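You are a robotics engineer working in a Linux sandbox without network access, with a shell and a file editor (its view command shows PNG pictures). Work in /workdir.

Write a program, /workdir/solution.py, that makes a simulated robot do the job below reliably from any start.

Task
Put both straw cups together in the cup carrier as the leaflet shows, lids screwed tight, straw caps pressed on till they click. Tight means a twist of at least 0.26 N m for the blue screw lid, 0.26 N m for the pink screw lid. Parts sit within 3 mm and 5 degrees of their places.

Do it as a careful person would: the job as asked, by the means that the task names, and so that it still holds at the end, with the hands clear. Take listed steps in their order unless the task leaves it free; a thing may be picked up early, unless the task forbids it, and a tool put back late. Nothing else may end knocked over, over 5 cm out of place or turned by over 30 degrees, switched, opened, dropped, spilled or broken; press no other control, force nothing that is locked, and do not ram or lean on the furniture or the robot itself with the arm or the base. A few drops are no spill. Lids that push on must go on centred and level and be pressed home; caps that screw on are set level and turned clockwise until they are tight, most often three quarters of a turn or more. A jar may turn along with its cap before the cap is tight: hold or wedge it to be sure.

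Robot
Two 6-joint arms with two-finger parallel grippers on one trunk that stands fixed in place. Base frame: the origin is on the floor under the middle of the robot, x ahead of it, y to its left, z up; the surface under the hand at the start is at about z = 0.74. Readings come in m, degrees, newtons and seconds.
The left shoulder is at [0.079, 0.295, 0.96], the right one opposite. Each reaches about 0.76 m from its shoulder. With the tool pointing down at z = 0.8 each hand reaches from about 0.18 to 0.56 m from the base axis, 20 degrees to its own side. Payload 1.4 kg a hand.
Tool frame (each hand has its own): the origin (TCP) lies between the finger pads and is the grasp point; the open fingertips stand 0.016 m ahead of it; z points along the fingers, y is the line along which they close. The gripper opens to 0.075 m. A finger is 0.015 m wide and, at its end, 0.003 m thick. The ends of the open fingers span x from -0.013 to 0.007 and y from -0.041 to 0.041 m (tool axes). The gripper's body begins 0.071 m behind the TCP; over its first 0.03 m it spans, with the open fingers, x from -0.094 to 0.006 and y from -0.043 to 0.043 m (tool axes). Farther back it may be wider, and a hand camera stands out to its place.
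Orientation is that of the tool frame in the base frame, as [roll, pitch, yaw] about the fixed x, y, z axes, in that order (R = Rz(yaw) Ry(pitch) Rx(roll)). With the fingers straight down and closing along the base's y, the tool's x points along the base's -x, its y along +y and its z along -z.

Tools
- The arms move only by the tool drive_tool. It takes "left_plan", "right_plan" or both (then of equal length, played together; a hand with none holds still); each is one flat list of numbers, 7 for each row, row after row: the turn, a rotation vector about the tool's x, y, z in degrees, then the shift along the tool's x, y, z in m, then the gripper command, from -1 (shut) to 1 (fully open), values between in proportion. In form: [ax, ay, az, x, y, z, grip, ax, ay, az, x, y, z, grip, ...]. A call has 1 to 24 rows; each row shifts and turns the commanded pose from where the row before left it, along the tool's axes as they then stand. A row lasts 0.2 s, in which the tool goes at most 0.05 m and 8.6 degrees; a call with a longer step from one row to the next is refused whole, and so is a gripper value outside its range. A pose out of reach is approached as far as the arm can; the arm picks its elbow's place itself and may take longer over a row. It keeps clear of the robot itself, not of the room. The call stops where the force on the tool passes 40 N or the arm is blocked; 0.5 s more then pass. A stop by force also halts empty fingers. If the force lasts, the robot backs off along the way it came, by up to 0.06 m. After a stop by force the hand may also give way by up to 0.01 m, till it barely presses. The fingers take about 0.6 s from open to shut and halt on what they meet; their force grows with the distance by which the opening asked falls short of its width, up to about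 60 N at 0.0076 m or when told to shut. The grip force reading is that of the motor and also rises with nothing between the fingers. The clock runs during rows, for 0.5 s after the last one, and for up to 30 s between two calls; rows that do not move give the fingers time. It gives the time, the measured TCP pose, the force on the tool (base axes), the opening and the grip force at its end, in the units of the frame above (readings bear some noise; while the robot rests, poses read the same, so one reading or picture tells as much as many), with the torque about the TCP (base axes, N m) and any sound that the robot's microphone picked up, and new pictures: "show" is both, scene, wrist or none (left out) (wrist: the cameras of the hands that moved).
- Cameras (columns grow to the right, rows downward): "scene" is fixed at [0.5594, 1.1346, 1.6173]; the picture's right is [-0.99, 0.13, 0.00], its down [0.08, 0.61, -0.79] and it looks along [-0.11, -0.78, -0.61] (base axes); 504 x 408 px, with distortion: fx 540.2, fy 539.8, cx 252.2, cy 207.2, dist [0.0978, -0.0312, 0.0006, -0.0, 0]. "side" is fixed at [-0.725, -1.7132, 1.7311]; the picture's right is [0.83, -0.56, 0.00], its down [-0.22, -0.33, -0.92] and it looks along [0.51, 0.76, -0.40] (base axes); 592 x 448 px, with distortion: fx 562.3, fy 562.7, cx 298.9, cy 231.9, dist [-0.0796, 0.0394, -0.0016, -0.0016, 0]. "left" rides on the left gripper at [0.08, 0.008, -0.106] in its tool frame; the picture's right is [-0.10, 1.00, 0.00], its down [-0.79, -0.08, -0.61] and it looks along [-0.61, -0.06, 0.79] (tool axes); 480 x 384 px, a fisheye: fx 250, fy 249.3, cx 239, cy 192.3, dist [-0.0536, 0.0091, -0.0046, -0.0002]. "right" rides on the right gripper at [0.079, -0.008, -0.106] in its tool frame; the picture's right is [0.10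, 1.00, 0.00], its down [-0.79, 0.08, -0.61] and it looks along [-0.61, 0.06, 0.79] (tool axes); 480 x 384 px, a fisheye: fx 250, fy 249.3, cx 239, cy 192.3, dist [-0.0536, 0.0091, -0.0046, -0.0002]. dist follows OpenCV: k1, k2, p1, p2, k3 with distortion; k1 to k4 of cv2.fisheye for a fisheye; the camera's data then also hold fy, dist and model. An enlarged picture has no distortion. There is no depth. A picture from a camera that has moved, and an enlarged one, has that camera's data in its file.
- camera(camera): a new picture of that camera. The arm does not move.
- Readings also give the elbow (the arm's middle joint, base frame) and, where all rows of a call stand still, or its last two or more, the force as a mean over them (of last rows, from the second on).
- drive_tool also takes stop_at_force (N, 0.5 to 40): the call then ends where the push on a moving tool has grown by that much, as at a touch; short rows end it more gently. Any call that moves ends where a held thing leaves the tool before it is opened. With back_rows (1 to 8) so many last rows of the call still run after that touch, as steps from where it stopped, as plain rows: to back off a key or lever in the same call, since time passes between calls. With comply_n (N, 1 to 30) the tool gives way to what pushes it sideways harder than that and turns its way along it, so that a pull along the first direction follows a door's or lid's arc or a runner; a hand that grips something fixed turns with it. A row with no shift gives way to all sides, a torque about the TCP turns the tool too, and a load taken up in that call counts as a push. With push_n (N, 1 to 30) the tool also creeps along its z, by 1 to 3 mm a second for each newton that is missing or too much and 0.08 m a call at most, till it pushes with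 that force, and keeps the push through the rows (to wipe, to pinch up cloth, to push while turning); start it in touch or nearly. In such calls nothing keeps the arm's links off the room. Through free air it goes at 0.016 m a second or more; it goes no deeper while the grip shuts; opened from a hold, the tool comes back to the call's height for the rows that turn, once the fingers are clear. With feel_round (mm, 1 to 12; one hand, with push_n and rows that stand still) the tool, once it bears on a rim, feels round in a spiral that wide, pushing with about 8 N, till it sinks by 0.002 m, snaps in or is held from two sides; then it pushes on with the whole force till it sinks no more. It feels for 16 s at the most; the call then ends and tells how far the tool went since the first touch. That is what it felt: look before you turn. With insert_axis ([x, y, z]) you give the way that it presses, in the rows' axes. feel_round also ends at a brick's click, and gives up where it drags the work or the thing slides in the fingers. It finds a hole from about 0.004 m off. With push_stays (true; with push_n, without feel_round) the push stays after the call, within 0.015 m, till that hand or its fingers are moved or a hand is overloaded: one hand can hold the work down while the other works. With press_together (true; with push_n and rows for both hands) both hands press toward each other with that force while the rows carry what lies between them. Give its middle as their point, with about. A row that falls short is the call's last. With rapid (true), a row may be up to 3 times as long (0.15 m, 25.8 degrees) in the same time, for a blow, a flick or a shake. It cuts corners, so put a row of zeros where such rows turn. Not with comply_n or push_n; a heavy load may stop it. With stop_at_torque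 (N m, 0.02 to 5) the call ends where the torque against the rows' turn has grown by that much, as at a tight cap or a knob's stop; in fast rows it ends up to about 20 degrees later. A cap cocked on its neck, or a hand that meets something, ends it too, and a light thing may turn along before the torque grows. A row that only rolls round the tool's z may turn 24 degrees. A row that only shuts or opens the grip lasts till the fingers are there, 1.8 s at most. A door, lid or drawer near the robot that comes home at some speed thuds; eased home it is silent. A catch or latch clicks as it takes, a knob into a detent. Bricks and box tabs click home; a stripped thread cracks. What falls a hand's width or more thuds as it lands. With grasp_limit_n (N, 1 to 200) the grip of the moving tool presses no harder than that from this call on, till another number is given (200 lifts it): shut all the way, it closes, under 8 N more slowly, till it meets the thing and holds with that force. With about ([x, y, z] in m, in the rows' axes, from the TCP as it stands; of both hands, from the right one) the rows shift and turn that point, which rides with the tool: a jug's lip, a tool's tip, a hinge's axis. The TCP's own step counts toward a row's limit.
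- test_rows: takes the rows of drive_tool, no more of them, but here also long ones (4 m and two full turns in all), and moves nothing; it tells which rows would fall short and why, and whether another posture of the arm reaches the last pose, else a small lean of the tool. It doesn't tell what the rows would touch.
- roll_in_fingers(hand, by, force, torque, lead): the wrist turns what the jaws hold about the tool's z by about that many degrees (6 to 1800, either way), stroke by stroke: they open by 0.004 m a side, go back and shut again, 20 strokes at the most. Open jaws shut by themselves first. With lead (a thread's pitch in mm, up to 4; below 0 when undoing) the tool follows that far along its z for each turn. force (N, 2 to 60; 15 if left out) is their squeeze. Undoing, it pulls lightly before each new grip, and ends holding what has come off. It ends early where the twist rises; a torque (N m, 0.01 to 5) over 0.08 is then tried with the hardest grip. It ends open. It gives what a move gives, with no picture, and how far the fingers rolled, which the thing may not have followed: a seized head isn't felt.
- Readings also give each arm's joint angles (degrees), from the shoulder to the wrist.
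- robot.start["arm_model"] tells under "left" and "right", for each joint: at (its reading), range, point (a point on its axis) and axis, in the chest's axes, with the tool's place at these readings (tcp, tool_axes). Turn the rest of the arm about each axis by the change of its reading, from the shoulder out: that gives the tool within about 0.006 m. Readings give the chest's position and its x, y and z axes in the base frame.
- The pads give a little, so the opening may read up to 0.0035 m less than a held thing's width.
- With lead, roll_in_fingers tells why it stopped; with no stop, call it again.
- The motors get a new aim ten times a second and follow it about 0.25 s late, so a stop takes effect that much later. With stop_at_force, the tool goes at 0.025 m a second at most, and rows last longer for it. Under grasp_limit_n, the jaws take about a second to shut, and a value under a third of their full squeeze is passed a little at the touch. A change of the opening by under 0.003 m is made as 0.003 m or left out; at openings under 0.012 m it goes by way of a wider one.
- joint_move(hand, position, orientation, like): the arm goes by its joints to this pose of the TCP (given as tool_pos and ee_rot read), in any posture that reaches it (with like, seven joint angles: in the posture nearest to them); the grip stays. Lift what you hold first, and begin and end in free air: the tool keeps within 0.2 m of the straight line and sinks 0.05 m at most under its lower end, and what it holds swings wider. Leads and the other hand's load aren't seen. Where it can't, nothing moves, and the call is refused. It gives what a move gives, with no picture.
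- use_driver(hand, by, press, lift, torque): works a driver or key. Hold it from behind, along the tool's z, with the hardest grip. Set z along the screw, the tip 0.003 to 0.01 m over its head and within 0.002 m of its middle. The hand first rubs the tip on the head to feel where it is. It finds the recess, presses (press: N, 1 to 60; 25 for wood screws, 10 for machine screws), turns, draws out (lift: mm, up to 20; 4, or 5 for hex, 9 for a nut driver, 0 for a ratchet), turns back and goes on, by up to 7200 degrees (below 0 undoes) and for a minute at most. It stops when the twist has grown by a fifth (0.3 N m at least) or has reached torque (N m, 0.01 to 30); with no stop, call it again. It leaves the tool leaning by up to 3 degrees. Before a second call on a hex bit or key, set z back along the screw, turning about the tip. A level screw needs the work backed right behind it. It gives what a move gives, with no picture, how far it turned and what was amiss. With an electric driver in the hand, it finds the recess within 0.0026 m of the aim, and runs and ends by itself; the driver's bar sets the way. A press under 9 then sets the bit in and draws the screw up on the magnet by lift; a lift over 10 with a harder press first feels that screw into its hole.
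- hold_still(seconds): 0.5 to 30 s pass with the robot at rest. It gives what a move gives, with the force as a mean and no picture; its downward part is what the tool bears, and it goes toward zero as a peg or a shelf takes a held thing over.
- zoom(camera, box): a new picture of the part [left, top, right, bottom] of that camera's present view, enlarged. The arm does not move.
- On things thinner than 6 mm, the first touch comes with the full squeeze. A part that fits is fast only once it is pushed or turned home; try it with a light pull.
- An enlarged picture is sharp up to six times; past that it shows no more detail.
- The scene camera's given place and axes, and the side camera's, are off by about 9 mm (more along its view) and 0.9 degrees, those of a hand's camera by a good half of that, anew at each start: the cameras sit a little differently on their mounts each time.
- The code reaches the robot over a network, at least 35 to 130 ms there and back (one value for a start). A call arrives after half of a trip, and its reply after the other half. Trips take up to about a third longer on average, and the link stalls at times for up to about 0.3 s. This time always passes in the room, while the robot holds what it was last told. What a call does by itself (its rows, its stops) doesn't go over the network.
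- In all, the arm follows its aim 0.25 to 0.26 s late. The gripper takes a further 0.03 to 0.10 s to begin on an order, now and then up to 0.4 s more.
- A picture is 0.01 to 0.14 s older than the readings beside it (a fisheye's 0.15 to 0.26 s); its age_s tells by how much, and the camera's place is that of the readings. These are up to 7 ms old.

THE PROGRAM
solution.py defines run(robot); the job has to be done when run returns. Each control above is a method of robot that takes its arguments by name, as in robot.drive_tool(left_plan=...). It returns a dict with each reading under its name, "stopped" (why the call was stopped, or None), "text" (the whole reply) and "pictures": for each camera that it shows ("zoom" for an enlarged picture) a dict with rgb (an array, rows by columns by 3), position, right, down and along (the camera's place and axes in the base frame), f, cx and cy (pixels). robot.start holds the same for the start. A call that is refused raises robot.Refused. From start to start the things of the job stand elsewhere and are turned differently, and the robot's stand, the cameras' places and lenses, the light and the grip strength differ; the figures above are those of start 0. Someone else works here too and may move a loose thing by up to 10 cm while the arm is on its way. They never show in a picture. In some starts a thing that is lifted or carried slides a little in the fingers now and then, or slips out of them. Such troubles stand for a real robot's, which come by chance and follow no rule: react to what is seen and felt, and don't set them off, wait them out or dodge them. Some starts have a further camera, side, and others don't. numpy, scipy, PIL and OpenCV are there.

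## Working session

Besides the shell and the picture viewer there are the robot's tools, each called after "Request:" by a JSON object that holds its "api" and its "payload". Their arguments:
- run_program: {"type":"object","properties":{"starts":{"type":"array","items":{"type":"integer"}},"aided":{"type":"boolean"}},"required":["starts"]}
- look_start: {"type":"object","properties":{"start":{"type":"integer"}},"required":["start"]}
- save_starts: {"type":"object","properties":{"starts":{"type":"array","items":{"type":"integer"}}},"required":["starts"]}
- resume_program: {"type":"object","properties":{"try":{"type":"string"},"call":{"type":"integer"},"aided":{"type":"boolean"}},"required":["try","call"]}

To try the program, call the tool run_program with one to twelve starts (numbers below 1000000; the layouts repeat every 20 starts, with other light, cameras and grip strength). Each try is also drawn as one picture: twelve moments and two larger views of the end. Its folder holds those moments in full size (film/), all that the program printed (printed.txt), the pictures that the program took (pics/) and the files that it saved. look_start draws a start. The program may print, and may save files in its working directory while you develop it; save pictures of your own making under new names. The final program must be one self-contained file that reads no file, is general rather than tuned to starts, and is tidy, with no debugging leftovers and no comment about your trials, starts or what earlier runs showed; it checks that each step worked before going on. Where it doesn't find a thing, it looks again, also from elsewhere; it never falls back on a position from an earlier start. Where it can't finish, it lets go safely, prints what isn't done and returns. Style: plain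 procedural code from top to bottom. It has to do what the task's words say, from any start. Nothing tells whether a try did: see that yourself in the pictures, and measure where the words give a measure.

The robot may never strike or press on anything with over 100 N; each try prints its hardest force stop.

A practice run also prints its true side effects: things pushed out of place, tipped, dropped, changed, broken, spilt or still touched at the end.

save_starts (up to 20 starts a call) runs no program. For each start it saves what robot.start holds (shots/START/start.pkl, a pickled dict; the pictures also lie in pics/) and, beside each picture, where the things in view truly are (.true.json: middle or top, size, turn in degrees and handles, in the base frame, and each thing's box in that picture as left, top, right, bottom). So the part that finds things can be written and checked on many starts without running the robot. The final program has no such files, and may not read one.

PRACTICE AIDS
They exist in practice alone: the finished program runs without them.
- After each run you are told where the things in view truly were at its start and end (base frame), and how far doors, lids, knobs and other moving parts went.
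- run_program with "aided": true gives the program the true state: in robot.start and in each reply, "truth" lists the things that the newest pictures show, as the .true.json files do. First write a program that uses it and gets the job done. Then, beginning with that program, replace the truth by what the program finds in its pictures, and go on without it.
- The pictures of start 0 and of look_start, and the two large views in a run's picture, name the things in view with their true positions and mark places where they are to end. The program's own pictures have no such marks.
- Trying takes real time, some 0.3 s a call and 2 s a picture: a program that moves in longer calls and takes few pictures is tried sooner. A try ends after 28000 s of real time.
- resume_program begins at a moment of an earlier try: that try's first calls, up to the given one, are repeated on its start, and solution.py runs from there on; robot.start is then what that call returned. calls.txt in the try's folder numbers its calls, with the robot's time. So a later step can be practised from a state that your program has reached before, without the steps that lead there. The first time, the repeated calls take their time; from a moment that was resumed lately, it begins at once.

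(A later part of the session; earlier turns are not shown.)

```bash
cd /workdir; cat src/a_base.py src/b_vision.py
```

```text
"""Put two straw cups together in their carrier.

The hand cameras find the parts by fitting their known outlines. The same fit tells where
each hand truly is, so the arms' errors are learnt on the way. Lengths are in metres (shape
tables in millimetres), angles in degrees unless a rotation vector holds them.
"""
import re
from collections import namedtuple
from contextlib import suppress
from itertools import combinations, product

import cv2
import numpy as np
from scipy.linalg import block_diag
from scipy.spatial.distance import cdist
from scipy.spatial.transform import Rotation

TABLE = 0.74
UP = np.array([0.0, 0.0, 1.0])
HANDS = ("left", "right")
COLOURS = ("blue", "pink")

things = {}
arms = {}
errors = {}
heard = []
berth = {"arms": 0}
chance = np.random.default_rng(0)


class Trouble(Exception):
    """A step did not work out."""


# ---------------------------------------------------------------- geometry

def rot(vector):
    return cv2.Rodrigues(np.asarray(vector, float))[0]


def rotvec(R):
    return Rotation.from_matrix(R).as_rotvec()


def about(axis, degrees):
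    return rot(np.radians(degrees) * np.eye(3)["xyz".index(axis)])


def unit(v):
    return v / (np.linalg.norm(v, axis=-1, keepdims=True) + 1e-12)


def skew(v):
    return np.array([[0, -v[2], v[1]], [v[2], 0, -v[0]], [-v[1], v[0], 0]])


def angle(a, b):
    return np.degrees(np.arccos(np.clip(unit(a) @ unit(b), -1, 1)))


def swing(a, b):
    """The shortest turn that takes direction a to direction b."""
    return rot(unit(np.cross(a, b)) * np.radians(angle(a, b)))


def compose(a, b):
    return a[0] + a[1] @ b[0], a[1] @ b[1]


def inverse(a):
    return -a[1].T @ a[0], a[1].T


def shifted(pose, by):
    return pose[0] + by, pose[1]


def point_on(pose, height):
    return pose[0] + height * pose[1][:, 2]


def twisted(pose, twist):
    return pose[0] + twist[3:], rot(twist[:3]) @ pose[1]


def twist_between(a, b):
    return np.r_[rotvec(b[1] @ a[1].T), b[0] - a[0]]


# ---------------------------------------------------------------- the arms' kinematics

SIDE = {"left": 1, "right": -1}
FINGERS_DOWN = np.diag([-1.0, 1.0, -1.0])
WRIST_TO_TCP = np.array([-0.044, 0.0, -0.1663])
STRAIGHT_ELBOW = 13.76
JOINT_LOW = np.array([-140.0, -62, 18, -88, -88, -118])
JOINT_HIGH = np.array([140.0, 118, 175, 88, 88, 118])


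def arm_base(hand):
    return np.array([0.06, 0.3 * SIDE[hand], 0.96])


def chain(hand, q):
    """A point on each joint's axis, the axes, and the tool's pose."""
    base = arm_base(hand)
    R1 = about("z", q[0])
    shoulder = base + 0.02 * R1[:, 0]
    elbow = shoulder + 0.264 * (R1 @ about("y", q[1]))[:, 2]
    forearm_end = elbow + R1 @ about("y", q[1] + q[2] - 90) @ [0.245, 0, 0.06]
    R4 = R1 @ about("y", q[1] + q[2] + q[3] - 180)
    wrist = forearm_end - 0.074 * R4[:, 2]
    R6 = R4 @ about("x", q[4]) @ about("z", q[5])
    points = np.array([base, shoulder, elbow, forearm_end, wrist, wrist])
    axes = np.array([UP, R1[:, 1], R1[:, 1], R1[:, 1], R4[:, 0], R6[:, 2]])
    return points, axes, (wrist + R6 @ WRIST_TO_TCP, R6 @ FINGERS_DOWN)


def tool_at(hand, q):
    return chain(hand, q)[2]


def jacobian(hand, q):
    points, axes, (tcp, _) = chain(hand, q)
    return np.vstack([axes.T, np.cross(axes, tcp - points).T])


def joints_for(hand, pose):
    """The joint angles for a tool pose; out of reach, the arm points there with a straight elbow."""
    G = pose[1] @ FINGERS_DOWN
    w = pose[0] - G @ WRIST_TO_TCP - arm_base(hand)
    turn = np.degrees(np.arctan2(w[1], w[0]))
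    M = about("z", -turn) @ G
    pitch = np.arctan2(M[0, 2], M[2, 2])
    lean, roll = -np.arcsin(np.clip(M[1, 2], -1, 1)), np.arctan2(M[1, 0], M[1, 1])
    out, up = np.hypot(w[0], w[1]) - 0.02 + 0.074 * np.sin(pitch), w[2] + 0.074 * np.cos(pitch)
    span, upper, fore = np.hypot(out, up), 0.264, np.hypot(0.245, 0.06)
    bend = np.arccos(np.clip((span ** 2 - upper ** 2 - fore ** 2) / (2 * upper * fore), -1, 1))
    lift = np.arctan2(out, up) - np.arctan2(fore * np.sin(bend), upper + fore * np.cos(bend))
    lift, bend, pitch, lean, roll = np.degrees([lift, bend, pitch, lean, roll])
    elbow = bend + STRAIGHT_ELBOW
    return np.array([turn, lift, elbow, pitch - lift - elbow + 180, lean, roll])


def joint_room(q):
    """Degrees to the nearest joint limit; a nearly straight elbow counts as one."""
    return min((q - JOINT_LOW).min(), (JOINT_HIGH - q).min(), (q[2] - 30) / 2)


# ---------------------------------------------------------------- where the hands truly are
# The true pose differs from the read one by a twist. That twist is a Gaussian process over
# the postures: offsets and slow drifts of the joints, their play, and errors of the mounts.

JOINT_OFFSET = np.radians([1.0, 1.0, 1.2, 2.0, 2.0, 3.0])
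JOINT_DRIFT = np.radians([0.3, 0.4, 0.4, 0.5, 0.5, 0.5])
JOINT_PLAY = np.radians([0.15, 0.12, 0.12, 0.2, 0.2, 0.25])
MOUNT_ERROR = np.r_[np.radians([0.7, 0.7, 0.7]), 0.003, 0.003, 0.003]
TOOL_ERROR = np.r_[np.radians([0.7, 0.7, 0.7]), 0.001, 0.001, 0.001]
LOOSE_ERROR = np.r_[np.radians([0.3, 0.3, 0.3]), 0.001, 0.001, 0.001]
MAP_ERROR = np.r_[0, 0, np.radians(3), 0.02, 0.02, 0.005]


def posture(hand, q):
    """What the error process needs to know about a posture."""
    tcp, R = tool_at(hand, q)

    def lever(point):
        return np.block([[np.eye(3), np.zeros((3, 3))], [-skew(tcp - point), np.eye(3)]])

    J = jacobian(hand, q)
    fixed = np.hstack([J * JOINT_OFFSET, lever(arm_base(hand)) * MOUNT_ERROR,
                       np.kron(np.eye(2), R) * TOOL_ERROR])
    return dict(hand=hand, q=q, J=J, fixed=fixed, map=lever([0.45, 0, TABLE]) * MAP_ERROR,
                travel=arms[hand]["travel"] + abs(q - arms[hand]["q"]))


def covariance(rows, columns):
    def stack(postures, key):
        return np.array([p[key] for p in postures])

    def outer(key, weight=None):
        a, b = stack(rows, key), stack(columns, key)
        if weight is None:
            return np.einsum("aik,bjk->aibj", a, b)
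        return np.einsum("aik,abk,bjk->aibj", a, weight, b)

    apart = stack(rows, "q")[:, None] - stack(columns, "q")
    near = np.exp(-0.5 * ((apart / 45) ** 2).sum(2))
    moved = abs(stack(rows, "travel")[:, None] - stack(columns, "travel"))
    joints = near[..., None] * JOINT_DRIFT ** 2 + np.exp(-moved / 6) * JOINT_PLAY ** 2
    own = outer("fixed") + outer("J", joints) + np.einsum("ab,ij->aibj", near, np.diag(LOOSE_ERROR ** 2))
    same = stack(rows, "hand")[:, None] == stack(columns, "hand")
    return (own * same[:, None, :, None] + outer("map")).reshape(6 * len(rows), -1)


def learn(fixes):
    """Take in fixes: postures with the information on their twist, and that times the twist (evidence)."""
    own = [[fix for fix in errors.get("fixes", []) + fixes if fix["hand"] == hand] for hand in HANDS]
    fixes = [fix for series in own for fix in series[:6] + series[6:][-34:]]
    known = block_diag(*[fix["information"] for fix in fixes])
    gain = np.linalg.inv(np.eye(len(known)) + known @ covariance(fixes, fixes))
    errors.update(fixes=fixes, weights=gain @ np.concatenate([fix["evidence"] for fix in fixes]), certainty=gain @ known)


def errors_at(postures):
    """The expected twists from the read poses to the true ones, and their covariance."""
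    prior = covariance(postures, postures)
    if not errors:
        return np.zeros((len(postures), 6)), prior
    link = covariance(postures, errors["fixes"])
    return (link @ errors["weights"]).reshape(-1, 6), prior - link @ errors["certainty"] @ link.T


def true_pose(hand, q=None):
    q = arms[hand]["q"] if q is None else q
    return twisted(tool_at(hand, q), errors_at([posture(hand, q)])[0][0])


def true_joints(hand, pose):
    """The joint readings at which the tool truly has this pose."""
    q = joints_for(hand, pose)
    for _ in range(2):
        q = joints_for(hand, twisted(pose, -errors_at([posture(hand, q)])[0][0]))
    return q


# ---------------------------------------------------------------- shapes (mm)
# Round parts: the outer profile as (radius, height), from the bottom up, and the radius of the dark
# bore in the top (of a cap, in the bottom).

PROFILE = {
    "bumper": [(28.3, 0), (29.55, 1.9), (29.55, 32)],
    "cup": [(24, 0), (26, 2), (26, 82), (23.9, 82), (23.9, 94)],
    "basket": [(16.5, 0), (19, 2.5), (19, 69.6), (23.5, 69.6), (23.5, 79)],
    "lid": [(29, 0), (29, 22.4), (27.3, 24.8), (9.6, 24.8), (9, 30)],
    "straw": [(3.95, 0), (3.95, 111.5), (6.75, 111.5), (6.75, 114.5), (3.95, 114.5), (3.95, 129), (3.3, 130)],
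    "cap": [(9, 0), (9, 19), (5.1, 24)],
}
BORE = {"bumper": 26.6, "cup": 20.45, "basket": 17, "lid": 6.2, "straw": 2.65, "cap": 4.2}
# Where a cup's stripes and a basket's rows of slots begin and end, and where the basket's wall is whole.
STRIPES = (47.9, 52.4, 56.9, 61.4, 65.9, 70.4)
SLOTS = (7.7, 22.7, 27.7, 42.7, 47.7, 62.7)
UNSLOTTED = (3.7, 5.4, 24.5, 25.9, 44.5, 45.9, 64.8, 66.3, 67.8)
CARRIER = (100, 49, 16.6)
POCKET = (52, 3, 30.5)
LABEL = (24, -44.7, -31.4)
STAND = (60, 30, 40)
LEAFLET = (210, 300, 30)
LEAFLET_DISC = (64, 137.5, 52, 21)
EXTENT = {"bumper": 0.034, "cup": 0.054, "basket": 0.046, "lid": 0.033, "straw": 0.066, "cap": 0.016,
          "carrier": 0.113, "stand": 0.075, "leaflet": 0.37}
CHANNEL = {"blue": 0, "pink": 1, "white": 2, "wood": 3}

# A finger, as (x, y beyond half the opening, z) in the tool frame.
FINGER_EDGE = [(7.3, 7.3, -14.4), (7.6, 1.85, 13.6), (5.8, 0.2, 15.4), (-5.5, 0.0, 14.6), (-33.1, 0.9, -17.3)]
FINGER_BASE = [(4, 4, -56), (7, 25, -45), (7, 31, -66), (6, 7, -70), (-60, 5, -62), (-60, 31, -66)]
CAMERA_AT = np.array([0.0795, 0.0078, -0.1055])
FAINT_GRAIN = 0.0004
SLOT_GRAIN = 0.0009
SWELL = 0.00015

edge_cache = {}


def ring(radius, height, middle=(0, 0)):
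    """Points on a level circle, and the radial directions there."""
    turn = np.linspace(0, 2 * np.pi, int(max(28, 2.2 * radius)), endpoint=False)
    radial = np.c_[np.cos(turn), np.sin(turn), 0 * turn]
    return radius * radial + [*middle, height], radial


def samples(points, along, inward, channel, face, other=None, grain=1, dashed=False):
    """Edge samples. With two faces they count where the outline runs, else where the face shows.

    Fine edges have a grain (m): they count only in a close fit, and where a pixel is smaller than that.
    Dashed ones count in any fit, but only where they are found.
    """
    columns = [points, along, inward, face, face if other is None else other]
    flags = [channel, other is not None, grain, dashed]
    return np.hstack([np.broadcast_to(c, points.shape) for c in columns] + [np.tile(flags, (len(points), 1))])


def rectangle(x0, x1, y0, y1, height, channel, spacing, sign=1):
    corners = np.array([(x0, y0, height), (x1, y0, height), (x1, y1, height), (x0, y1, height)], float)
    sides = []
    for a, b in zip(corners, np.roll(corners, -1, 0)):
        count = int(max(3, np.linalg.norm(b - a) / spacing))
        points = a + np.outer((np.arange(count) + 0.5) / count, b - a)
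        sides.append(samples(points, unit(b - a), sign * np.cross(UP, unit(b - a)), channel, UP))
    return sides


def fixed_edges(kind, colour):
    """The edges of a thing that stay in place whichever way it is seen."""
    channel, light, edges = CHANNEL[colour], CHANNEL["white"], []
    if kind == "carrier":
        x, y, top = CARRIER
        edges += rectangle(-x, x, -y, y, top, light, 5)
        for name, middle in zip(COLOURS, (-POCKET[0], POCKET[0])):
            points, radial = ring(POCKET[2], top, (middle, POCKET[1]))
            edges.append(samples(points, np.cross(UP, radial), radial, light, UP, grain=0.002))
            edges += rectangle(middle - LABEL[0], middle + LABEL[0], *LABEL[1:], top, CHANNEL[name], 3)
    elif kind == "stand":
        x, y, top = STAND
        for height, face in ((top, UP), (0, -UP)):
            for side in rectangle(-x, x, -y, y, height, channel, 4):
                edges.append(samples(side[:, :3], side[:, 3:6], side[:, 6:9] - face, channel, face, -side[:, 6:9]))
        for corner in np.array([(x, y, 0), (-x, y, 0), (x, -y, 0), (-x, -y, 0)]):
            points = corner + np.outer(np.linspace(3, top - 3, 8), UP)
            edges.append(samples(points, UP, -np.sign(corner), channel, *np.diag(np.sign(corner))[:2]))
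    elif kind == "leaflet":
        for name, middle in zip(COLOURS, LEAFLET_DISC):
            points, radial = ring(LEAFLET_DISC[3], 0, (middle, LEAFLET_DISC[2]))
            edges.append(samples(points, np.cross(UP, radial), -radial, CHANNEL[name], UP))
            edges += rectangle(middle - 17, middle + 17, 18.5, 27.5, 0, CHANNEL[name], 4)
        edges += rectangle(30, 171.5, 15.5, 84.5, 0, light, 5, sign=-1)
    else:
        corners = np.array([(0, 0)] + PROFILE[kind] + [(0, PROFILE[kind][-1][1])], float)
        runs = unit(np.diff(corners, axis=0))
        for (radius, height), before, after in zip(corners[1:-1], runs[:-1], runs[1:]):
            if before[0] * after[1] - before[1] * after[0] > 0:
                points, radial = ring(radius, height)
                a, b = (run[1] * radial - run[0] * UP for run in (before, after))
                edges.append(samples(points, np.cross(UP, radial), -a - b, channel, a, b))
        points, radial = ring(BORE[kind], corners[-1, 1] * (kind != "cap"))
        edges.append(samples(points, np.cross(UP, radial), radial, light, -UP if kind == "cap" else UP,
                             grain=FAINT_GRAIN if kind == "straw" else 1))
        for i, height in enumerate(STRIPES if kind == "cup" else ()):
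            points, radial = ring(PROFILE["cup"][1][0], height)
            edges.append(samples(points, np.cross(UP, radial), UP if i % 2 else -UP, channel, radial, grain=0.0005))
        for i, height in enumerate(SLOTS if kind == "basket" else ()):
            points, radial = ring(PROFILE["basket"][1][0], height)
            edges.append(samples(points, np.cross(UP, radial), UP if i % 2 else -UP, channel, radial,
                                 grain=SLOT_GRAIN, dashed=True))
    return np.vstack(edges)


def close_basket(thing, eye):
    """Whether a thing is a basket so near that its slots stand out more than its outline."""
    return thing["kind"] == "basket" and np.linalg.norm(thing["pose"][0] - eye) < 0.25


def edges_of(thing, eye):
    """A thing's edges as seen from a point: places, directions, inward vectors, channels and the samples' flags."""
    kind, (p, R) = thing["kind"], thing["pose"]
    key = kind, thing["colour"]
    if key not in edge_cache:
        edge_cache[key] = fixed_edges(*key)
    edges, slotted, eye = edge_cache[key], close_basket(thing, eye), 1000 * R.T @ (eye - p)
    view = unit(eye - edges[:, :3])
    a, b = (view * edges[:, 9:12]).sum(1), (view * edges[:, 12:15]).sum(1)
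    edges = [edges[np.where(edges[:, 16] > 0, a * b < 0, a > 0.2)]]
    profile = PROFILE.get(kind, [])
    for (radius, low), (radius_above, high) in zip(profile, profile[1:]):
        if radius == radius_above and np.hypot(*eye[:2]) > 1.3 * radius:
< truncated lines 356-406 >
...       closest = -(start[:, :2] * ray[:, :2]).sum(1) / run
                half = np.sqrt(np.maximum(closest ** 2 - ((start[:, :2] ** 2).sum(1) - (radius - skin) ** 2) / run, 0))
                enter = np.maximum(np.minimum(a, b), closest - half)
                leave = np.minimum(np.maximum(a, b), closest + half)
            covered[near] |= np.minimum(leave, 1) > np.maximum(enter, 0) + 1e-6
    return covered


def behind_spheres(points, eye, spheres):
    sights, toward = points - eye, spheres[:, :3] - eye
    nearest = np.clip(unit(sights) @ toward.T, 0, np.linalg.norm(sights, axis=1)[:, None])
    return ((toward ** 2).sum(1) - 2 * nearest * (unit(sights) @ toward.T) + nearest ** 2 < spheres[:, 3] ** 2).any(1)


# ---------------------------------------------------------------- pictures

def nominal_mount(hand):
    s = SIDE[hand]
    return CAMERA_AT * [1, s, 1], about("z", 90 + 5.6 * s) @ about("x", -37.74)


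def project(picture, points):
    """Pixels of points given in the camera's frame."""
    x, y, z = points.T
    if picture.get("model") == "fisheye":
        off = np.hypot(x, y) + 1e-12
        turn = np.minimum(np.arctan2(off, z), 1.6)
        scale = turn * np.polyval([*picture["dist"][::-1], 1], turn ** 2) / off
    else:
        scale = 1 / np.maximum(z, 1e-3)
    return np.c_[picture["f"] * x * scale + picture["cx"], picture.get("fy", picture["f"]) * y * scale + picture["cy"]]


def pixels(picture, camera, points):
    return project(picture, (np.atleast_2d(points) - camera[0]) @ camera[1])


def on_level(picture, camera, at, height):
    """Where the rays through pixels of a fisheye picture meet a level plane."""
    x, y = (at[:, 0] - picture["cx"]) / picture["f"], (at[:, 1] - picture["cy"]) / picture["fy"]
    turn = off = np.hypot(x, y) + 1e-9
    for _ in range(5):
        turn = off / np.polyval([*picture["dist"][::-1], 1], turn ** 2)
    rays = np.c_[np.sin(turn) * x / off, np.sin(turn) * y / off, np.cos(turn)] @ camera[1].T
    return camera[0] + rays * (height - camera[0][2]) / np.minimum(rays[:, 2:], -1e-3)


def finger_points(outline, gap, side):
    return (np.array(outline) + [0, 500 * gap, 0]) * [1, side, 1] / 1000


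def free_pixels(picture, mount, gap):
    """Where a picture shows neither the hand's own gripper nor the lens's dark corners."""
    height, width = picture["rgb"].shape[:2]
    free = np.full((height, width), 255, np.uint8)
    if picture.get("model") == "fisheye":
        v, u = np.mgrid[:height, :width]
        free[np.hypot(u - picture["cx"], v - picture["cy"]) > 236] = 0
    body = np.array([(x, y, z) for x in (0.008, -0.09) for y in (-0.05, 0, 0.05) for z in (-0.068, -0.13)])
    parts = [body]
    for side in (-1, 1):
        edge, base = finger_points(FINGER_EDGE, gap, side), finger_points(FINGER_BASE, gap, side)
        parts += [edge, np.vstack([edge[[0, 3, 4]], base])]
    for part in parts:
        part = (part[:, None] + np.linspace(0, 1, 5)[:, None, None, None] * (part - part[:, None])).reshape(-1, 3)
        hull = cv2.convexHull(np.clip(pixels(picture, mount, part), -8000, 8000).astype(np.int32))
        cv2.fillConvexPoly(free, hull, 0)
    margin = 2 * int(1.5 + picture["f"] / 200) + 1
    return cv2.erode(free, np.ones((margin, margin), np.uint8), borderValue=0) > 0


def glare(rgb):
    """How near pixels are to being burnt out, from 0 to 1."""
    return np.clip((rgb.mean(-1) - 205) / 40, 0, 1)


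def prepare(picture, hand, gap):
    """A picture with even colours and a mask of the pixels that show the room."""
    arm = arms[hand]
    image = cv2.GaussianBlur(picture["rgb"].astype(np.float32), (0, 0), 0.7 if picture["f"] < 400 else 1.1)
    return dict(picture, image=image * (1 + (arm["balance"] - 1) * (1 - glare(image))[..., None]),
                free=free_pixels(picture, arm["mount"], gap))


def tones(rgb):
    """How blue, how pink, how bright and how wood-coloured pixels are; a part's edge steps by about 1."""
    r, g, b = np.moveaxis(rgb, -1, 0)
    total, washed = r + g + b + 30, 1 + 1.7 * glare(rgb)
    return np.stack([np.clip((b - r) / total / 0.25, 0, 1),
                     np.clip((r - g + np.minimum(b - g, 0)) / total / 0.09 * washed, 0, np.clip(r / 25 - 1, 0, 1)),
                     np.log(r + g + 20) / 0.22,
                     np.clip(np.minimum(r - b, 2.2 * (g - b)) / total / 0.28, 0, 1.5)], -1)


def find_edges(picture, at, inward, channel, faint, reach):
    """Along each line across an expected edge, the offset of the best step of the right kind.

    At a faint edge, which may have its own colour behind it, any step in the shading will do.
    """
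    offsets = np.arange(-np.ceil(reach) - 3, np.ceil(reach) + 3.1, 0.5)
    line = (at[:, None] + inward[:, None] * offsets[:, None]).astype(np.float32)
    rgb = cv2.remap(picture["image"], line[..., 0], line[..., 1], cv2.INTER_LINEAR, borderMode=cv2.BORDER_REPLICATE)
    free = cv2.remap(picture["free"].view(np.uint8), line[..., 0], line[..., 1], cv2.INTER_NEAREST)[:, 4:-4] > 0
    row = np.arange(len(at))
    tone = tones(rgb)[row, :, channel]
    change = rgb[:, 8:] - rgb[:, :-8]
    shading = np.linalg.norm(change, axis=2) / (np.linalg.norm(rgb[:, 4:-4], axis=2) + 40) / 0.07
    step = np.clip(tone[:, 8:] - tone[:, :-8], faint[:, None] * np.minimum(shading, 0.8), 1.5)
    slope = ((rgb[:, 5:-3] - rgb[:, 3:-5]) * unit(change)).sum(2)
    offsets, peak = offsets[4:-4], np.zeros(step.shape, bool)
    peak[:, 1:-1] = (slope[:, 1:-1] >= slope[:, :-2]) & (slope[:, 1:-1] > np.maximum(slope[:, 2:], 1.5))
    score = peak * free * (step > 0.3) * step * np.exp(-0.5 * (offsets / reach) ** 2)
    best = np.clip(score.argmax(1), 1, len(offsets) - 2)
    before, top, after = (slope[row, best + k] for k in (-1, 0, 1))
    offset = offsets[best] + 0.25 * np.clip((before - after) / np.minimum(before - 2 * top + after, -1e-6), -1, 1)
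    return offset, np.minimum(step[row, best], 1) * (score[row, best] > 0)


def measure(picture, camera, edges, reach):
    """Match edges in a picture: which are in view, their offsets and strengths, and d(offset)/d(point)."""
    points, along, inward, channel, faint = edges
    at = pixels(picture, camera, points)
    height, width = picture["free"].shape
    u, v = np.round(at).astype(int).T
    seen = picture["free"][np.clip(v, 0, height - 1), np.clip(u, 0, width - 1)]
    seen &= (points - camera[0]) @ camera[1][:, 2] > 0.02
    if not seen.any():
        return seen, np.zeros(0), np.zeros(0), np.zeros((0, 3))
    at = at[seen]
    slopes = np.stack([pixels(picture, camera, points[seen] + d) - at for d in 1e-5 * np.eye(3)], 2) / 1e-5
    tangent = unit(np.einsum("nij,nj->ni", slopes, along[seen]))
    normal = np.c_[tangent[:, 1], -tangent[:, 0]]
    normal *= np.where(np.einsum("ni,nij,nj->n", normal, slopes, inward[seen]) < 0, -1, 1)[:, None]
    offset, strength = find_edges(picture, at, normal, channel[seen], faint[seen], reach)
    return seen, offset, strength, np.einsum("ni,nij->nj", normal, slopes)


def narrowing(widest):
    return [reach for reach in (22, 16, 12, 9, 7, 5, 4, 3, 2.5) if reach <= widest] + [2, 2]


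def match(view, items, blockers, reach):
    """All matches of the items' edges in a view: points, owners, offsets, strengths and slopes."""
    camera = compose(view["tool"], view["mount"])
    parts = [edges_of(item, camera[0]) for item in items]
    owner = np.concatenate([np.full(len(part[0]), i) for i, part in enumerate(parts)])
    points, along, inward, channel, outline, grain, dashed = (np.concatenate(column) for column in zip(*parts))
    among, faint, found = [*items, *blockers], np.zeros(len(points), bool), []
    clear = ~hidden(points, camera[0], among) & ~behind_spheres(points, camera[0], view["other"])
    for colour in {item["colour"] for item in items}:
        own = np.flatnonzero(clear & outline & (channel == CHANNEL[colour]))
        beyond = camera[0] + 3 * (points[own] - 0.0005 * unit(inward[own]) - camera[0])
        faint[own] = hidden(beyond, camera[0], [thing for thing in among if thing["colour"] == colour])
    if reach > 3:
        clear &= ((grain == 1) | dashed) & ~(faint & np.array([bool(item.get("tied")) for item in items])[owner])
    grain = np.where(faint, FAINT_GRAIN, grain) / np.linalg.norm(points - camera[0], axis=1)
    faint |= outline & np.array([close_basket(item, camera[0]) for item in items])[owner]
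    for picture in view["pictures"]:
        zoom = max(1, picture["f"] / 250) ** (0.9 if reach > 3 else 0.6)
        use = np.flatnonzero(clear & (grain * picture["f"] > 1))
        seen, offset, strength, slope = measure(picture, camera, [a[use] for a in (points, along, inward, channel, faint)], reach * zoom)
        use, counts = use[seen], ~dashed[use[seen]] | (strength > 0.7)
        found.append([a[counts] for a in (points[use], owner[use], offset / zoom, strength, slope / zoom)])
    return [np.concatenate(column) for column in zip(*found)]


def pivot_of(item):
    return point_on(item["pose"], item.get("pivot", 0))


def leverage(points, slope, pivot):
    """How the offsets at some points change with a twist about a pivot."""
    return np.c_[np.cross(points - pivot, slope), slope]


def prior_of(doubt, items):
    """The information on the tools' twists, the items' twists and how much thicker each item looks than it is."""
    blocks = [doubt] + [item["doubt"] for item in items] + [SWELL ** 2 * np.eye(len(items))]
    prior = block_diag(*[np.linalg.inv(block + 1e-12 * np.eye(len(block))) for block in blocks])
    own, index = np.eye(len(prior)), {item.get("name"): len(doubt) + 6 * i for i, item in enumerate(items)}
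    for item, base in product(items, items):
        if item.get("tied") and item["on"] == base["name"]:
            a, b = index[item["name"]], index[base["name"]]
            own[a:a + 2, b:b + 2] = -np.eye(2)
            own[a + 3:a + 6, b:b + 6] = np.c_[skew(pivot_of(item) - pivot_of(base)), -np.eye(3)]
    return own.T @ prior @ own


def fit(views, doubt, items, widest, blockers=()):
    """Fit the views' tool poses and the items' poses to the pictures, in place.

    doubt is the covariance of the tools about their "expected" poses. Each item is a thing with a covariance of its
    own under "doubt"; a "held" one moves with the first tool, a "tied" one with what it is on. The items get "shown"
    (edge samples in each view) and "fitting" (those of them that fit). Returns the covariance after the fit.
    """
    first, last = 6 * len(views), 6 * len(views) + 6 * len(items)
    prior = prior_of(doubt, items)
    riding = np.array([bool(item.get("held")) for item in items])
    total = np.r_[np.ravel([twist_between(view["expected"], view["tool"]) for view in views]), np.zeros(7 * len(items))]
    for reach in narrowing(widest):
        pivots, rows = np.array([pivot_of(item) for item in items]), []
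        for v, view in enumerate(views):
            points, owner, offset, strength, slope = match(view, items, blockers, reach)
            J, each, scale = np.zeros((len(points), len(prior))), np.arange(len(points)), np.linalg.norm(slope, axis=1)
            J[:, :6] = leverage(points, slope, views[0]["tool"][0]) * riding[owner, None]
            J[:, 6 * v:6 * v + 6] -= leverage(points, slope, view["tool"][0])
            J[each[:, None], first + 6 * owner[:, None] + np.arange(6)] = leverage(points, slope, pivots[owner])
            J[each, last + owner] = -scale
            noise = (0.2 + 0.04 * reach) ** 2 + (0.0001 * scale) ** 2
            crowd = np.maximum(1, np.bincount(owner, minlength=len(items))[owner] / 30)
            rows.append((J, offset, strength / noise / crowd, owner * len(views) + v))
        J, offset, weight, group = (np.concatenate(column) for column in zip(*rows))
        step = np.zeros(len(prior))
        for width in (1, 0.6, 0.4, 0.3, 0.3):
            robust = weight / (1 + ((offset - J @ step) / (width * reach)) ** 2) ** 2
            information = J.T @ (J * robust[:, None]) + prior
            step = np.linalg.solve(information, J.T @ (robust * offset) - prior @ total)
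        total[:last] += step[:last]
        before = views[0]["tool"]
        for view, twist in zip(views, step[:first].reshape(-1, 6)):
            view["tool"] = twisted(view["tool"], twist)
        for item, pivot, twist, rides in zip(items, pivots, step[first:last].reshape(-1, 6), riding):
            turn = rot(twist[:3])
            item["pose"] = pivot + twist[3:] + turn @ (item["pose"][0] - pivot), turn @ item["pose"][1]
            if rides:
                item["pose"] = compose(views[0]["tool"], compose(inverse(before), item["pose"]))
    fitting = (weight > 0) & (abs(offset - J @ step) < 1)
    for key, which in (("shown", group), ("fitting", group[fitting])):
        for item, counts in zip(items, np.bincount(which, minlength=len(items) * len(views)).reshape(len(items), -1)):
            item[key] = counts
    return np.linalg.inv(information)[:last, :last]


def support(item):
    return item["fitting"].sum() / max(1, item["shown"].sum())


def finger_edges(gap):
    rows = []
    for side in (-1, 1):
        corners = finger_points(FINGER_EDGE, gap, side)
        inside = corners[[0, 1, 3, 4]].mean(0)
        for a, b, count in zip(corners, corners[1:], (24, 6, 10, 24)):
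            points = a + np.outer((np.arange(count) + 0.5) / count, b - a)
            rows.append(np.c_[points, np.tile(unit(b - a), (count, 1)), points - inside])
    rows = np.vstack(rows)
    return rows[:, :3], rows[:, 3:6], rows[:, 6:], np.full(len(rows), CHANNEL["white"]), np.zeros(len(rows), bool)


def calibrate_camera(hand, pictures, gap):
    """Find the camera's colour cast, and its true place on the hand from the open fingers."""
    mount = nominal_mount(hand)
    free = free_pixels(pictures[0], mount, gap)
    free[170:] = False
    grey = np.median(np.concatenate([picture["rgb"][free] for picture in pictures]), axis=0)
    arms[hand]["balance"] = (grey.mean() / grey).astype(np.float32)
    brightest = np.max([picture["rgb"] for picture in pictures], axis=0).astype(np.float32)
    image = cv2.GaussianBlur(np.minimum(brightest, 0.8 * grey.mean()), (0, 0), 0.7)
    picture = dict(pictures[0], image=image, free=np.ones(free.shape, bool))
    edges, total = finger_edges(gap), np.zeros(6)
    prior = np.diag(np.r_[np.radians([0.35] * 3), [0.004] * 3] ** -2.0)
    for reach in narrowing(16):
        seen, offset, strength, slope = measure(picture, mount, edges, reach)
        J, step = -leverage(edges[0][seen], slope, mount[0]), np.zeros(6)
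        for width in (1, 0.6, 0.4, 0.3):
            weight = strength / (1 + ((offset - J @ step) / (width * reach)) ** 2) / (0.25 * reach) ** 2
            step = np.linalg.solve(J.T @ (J * weight[:, None]) + prior, J.T @ (weight * offset) - prior @ total)
        mount, total = twisted(mount, step), total + step
    arms[hand]["mount"] = mount
    return np.mean((strength > 0) & (abs(offset) < 1))
```

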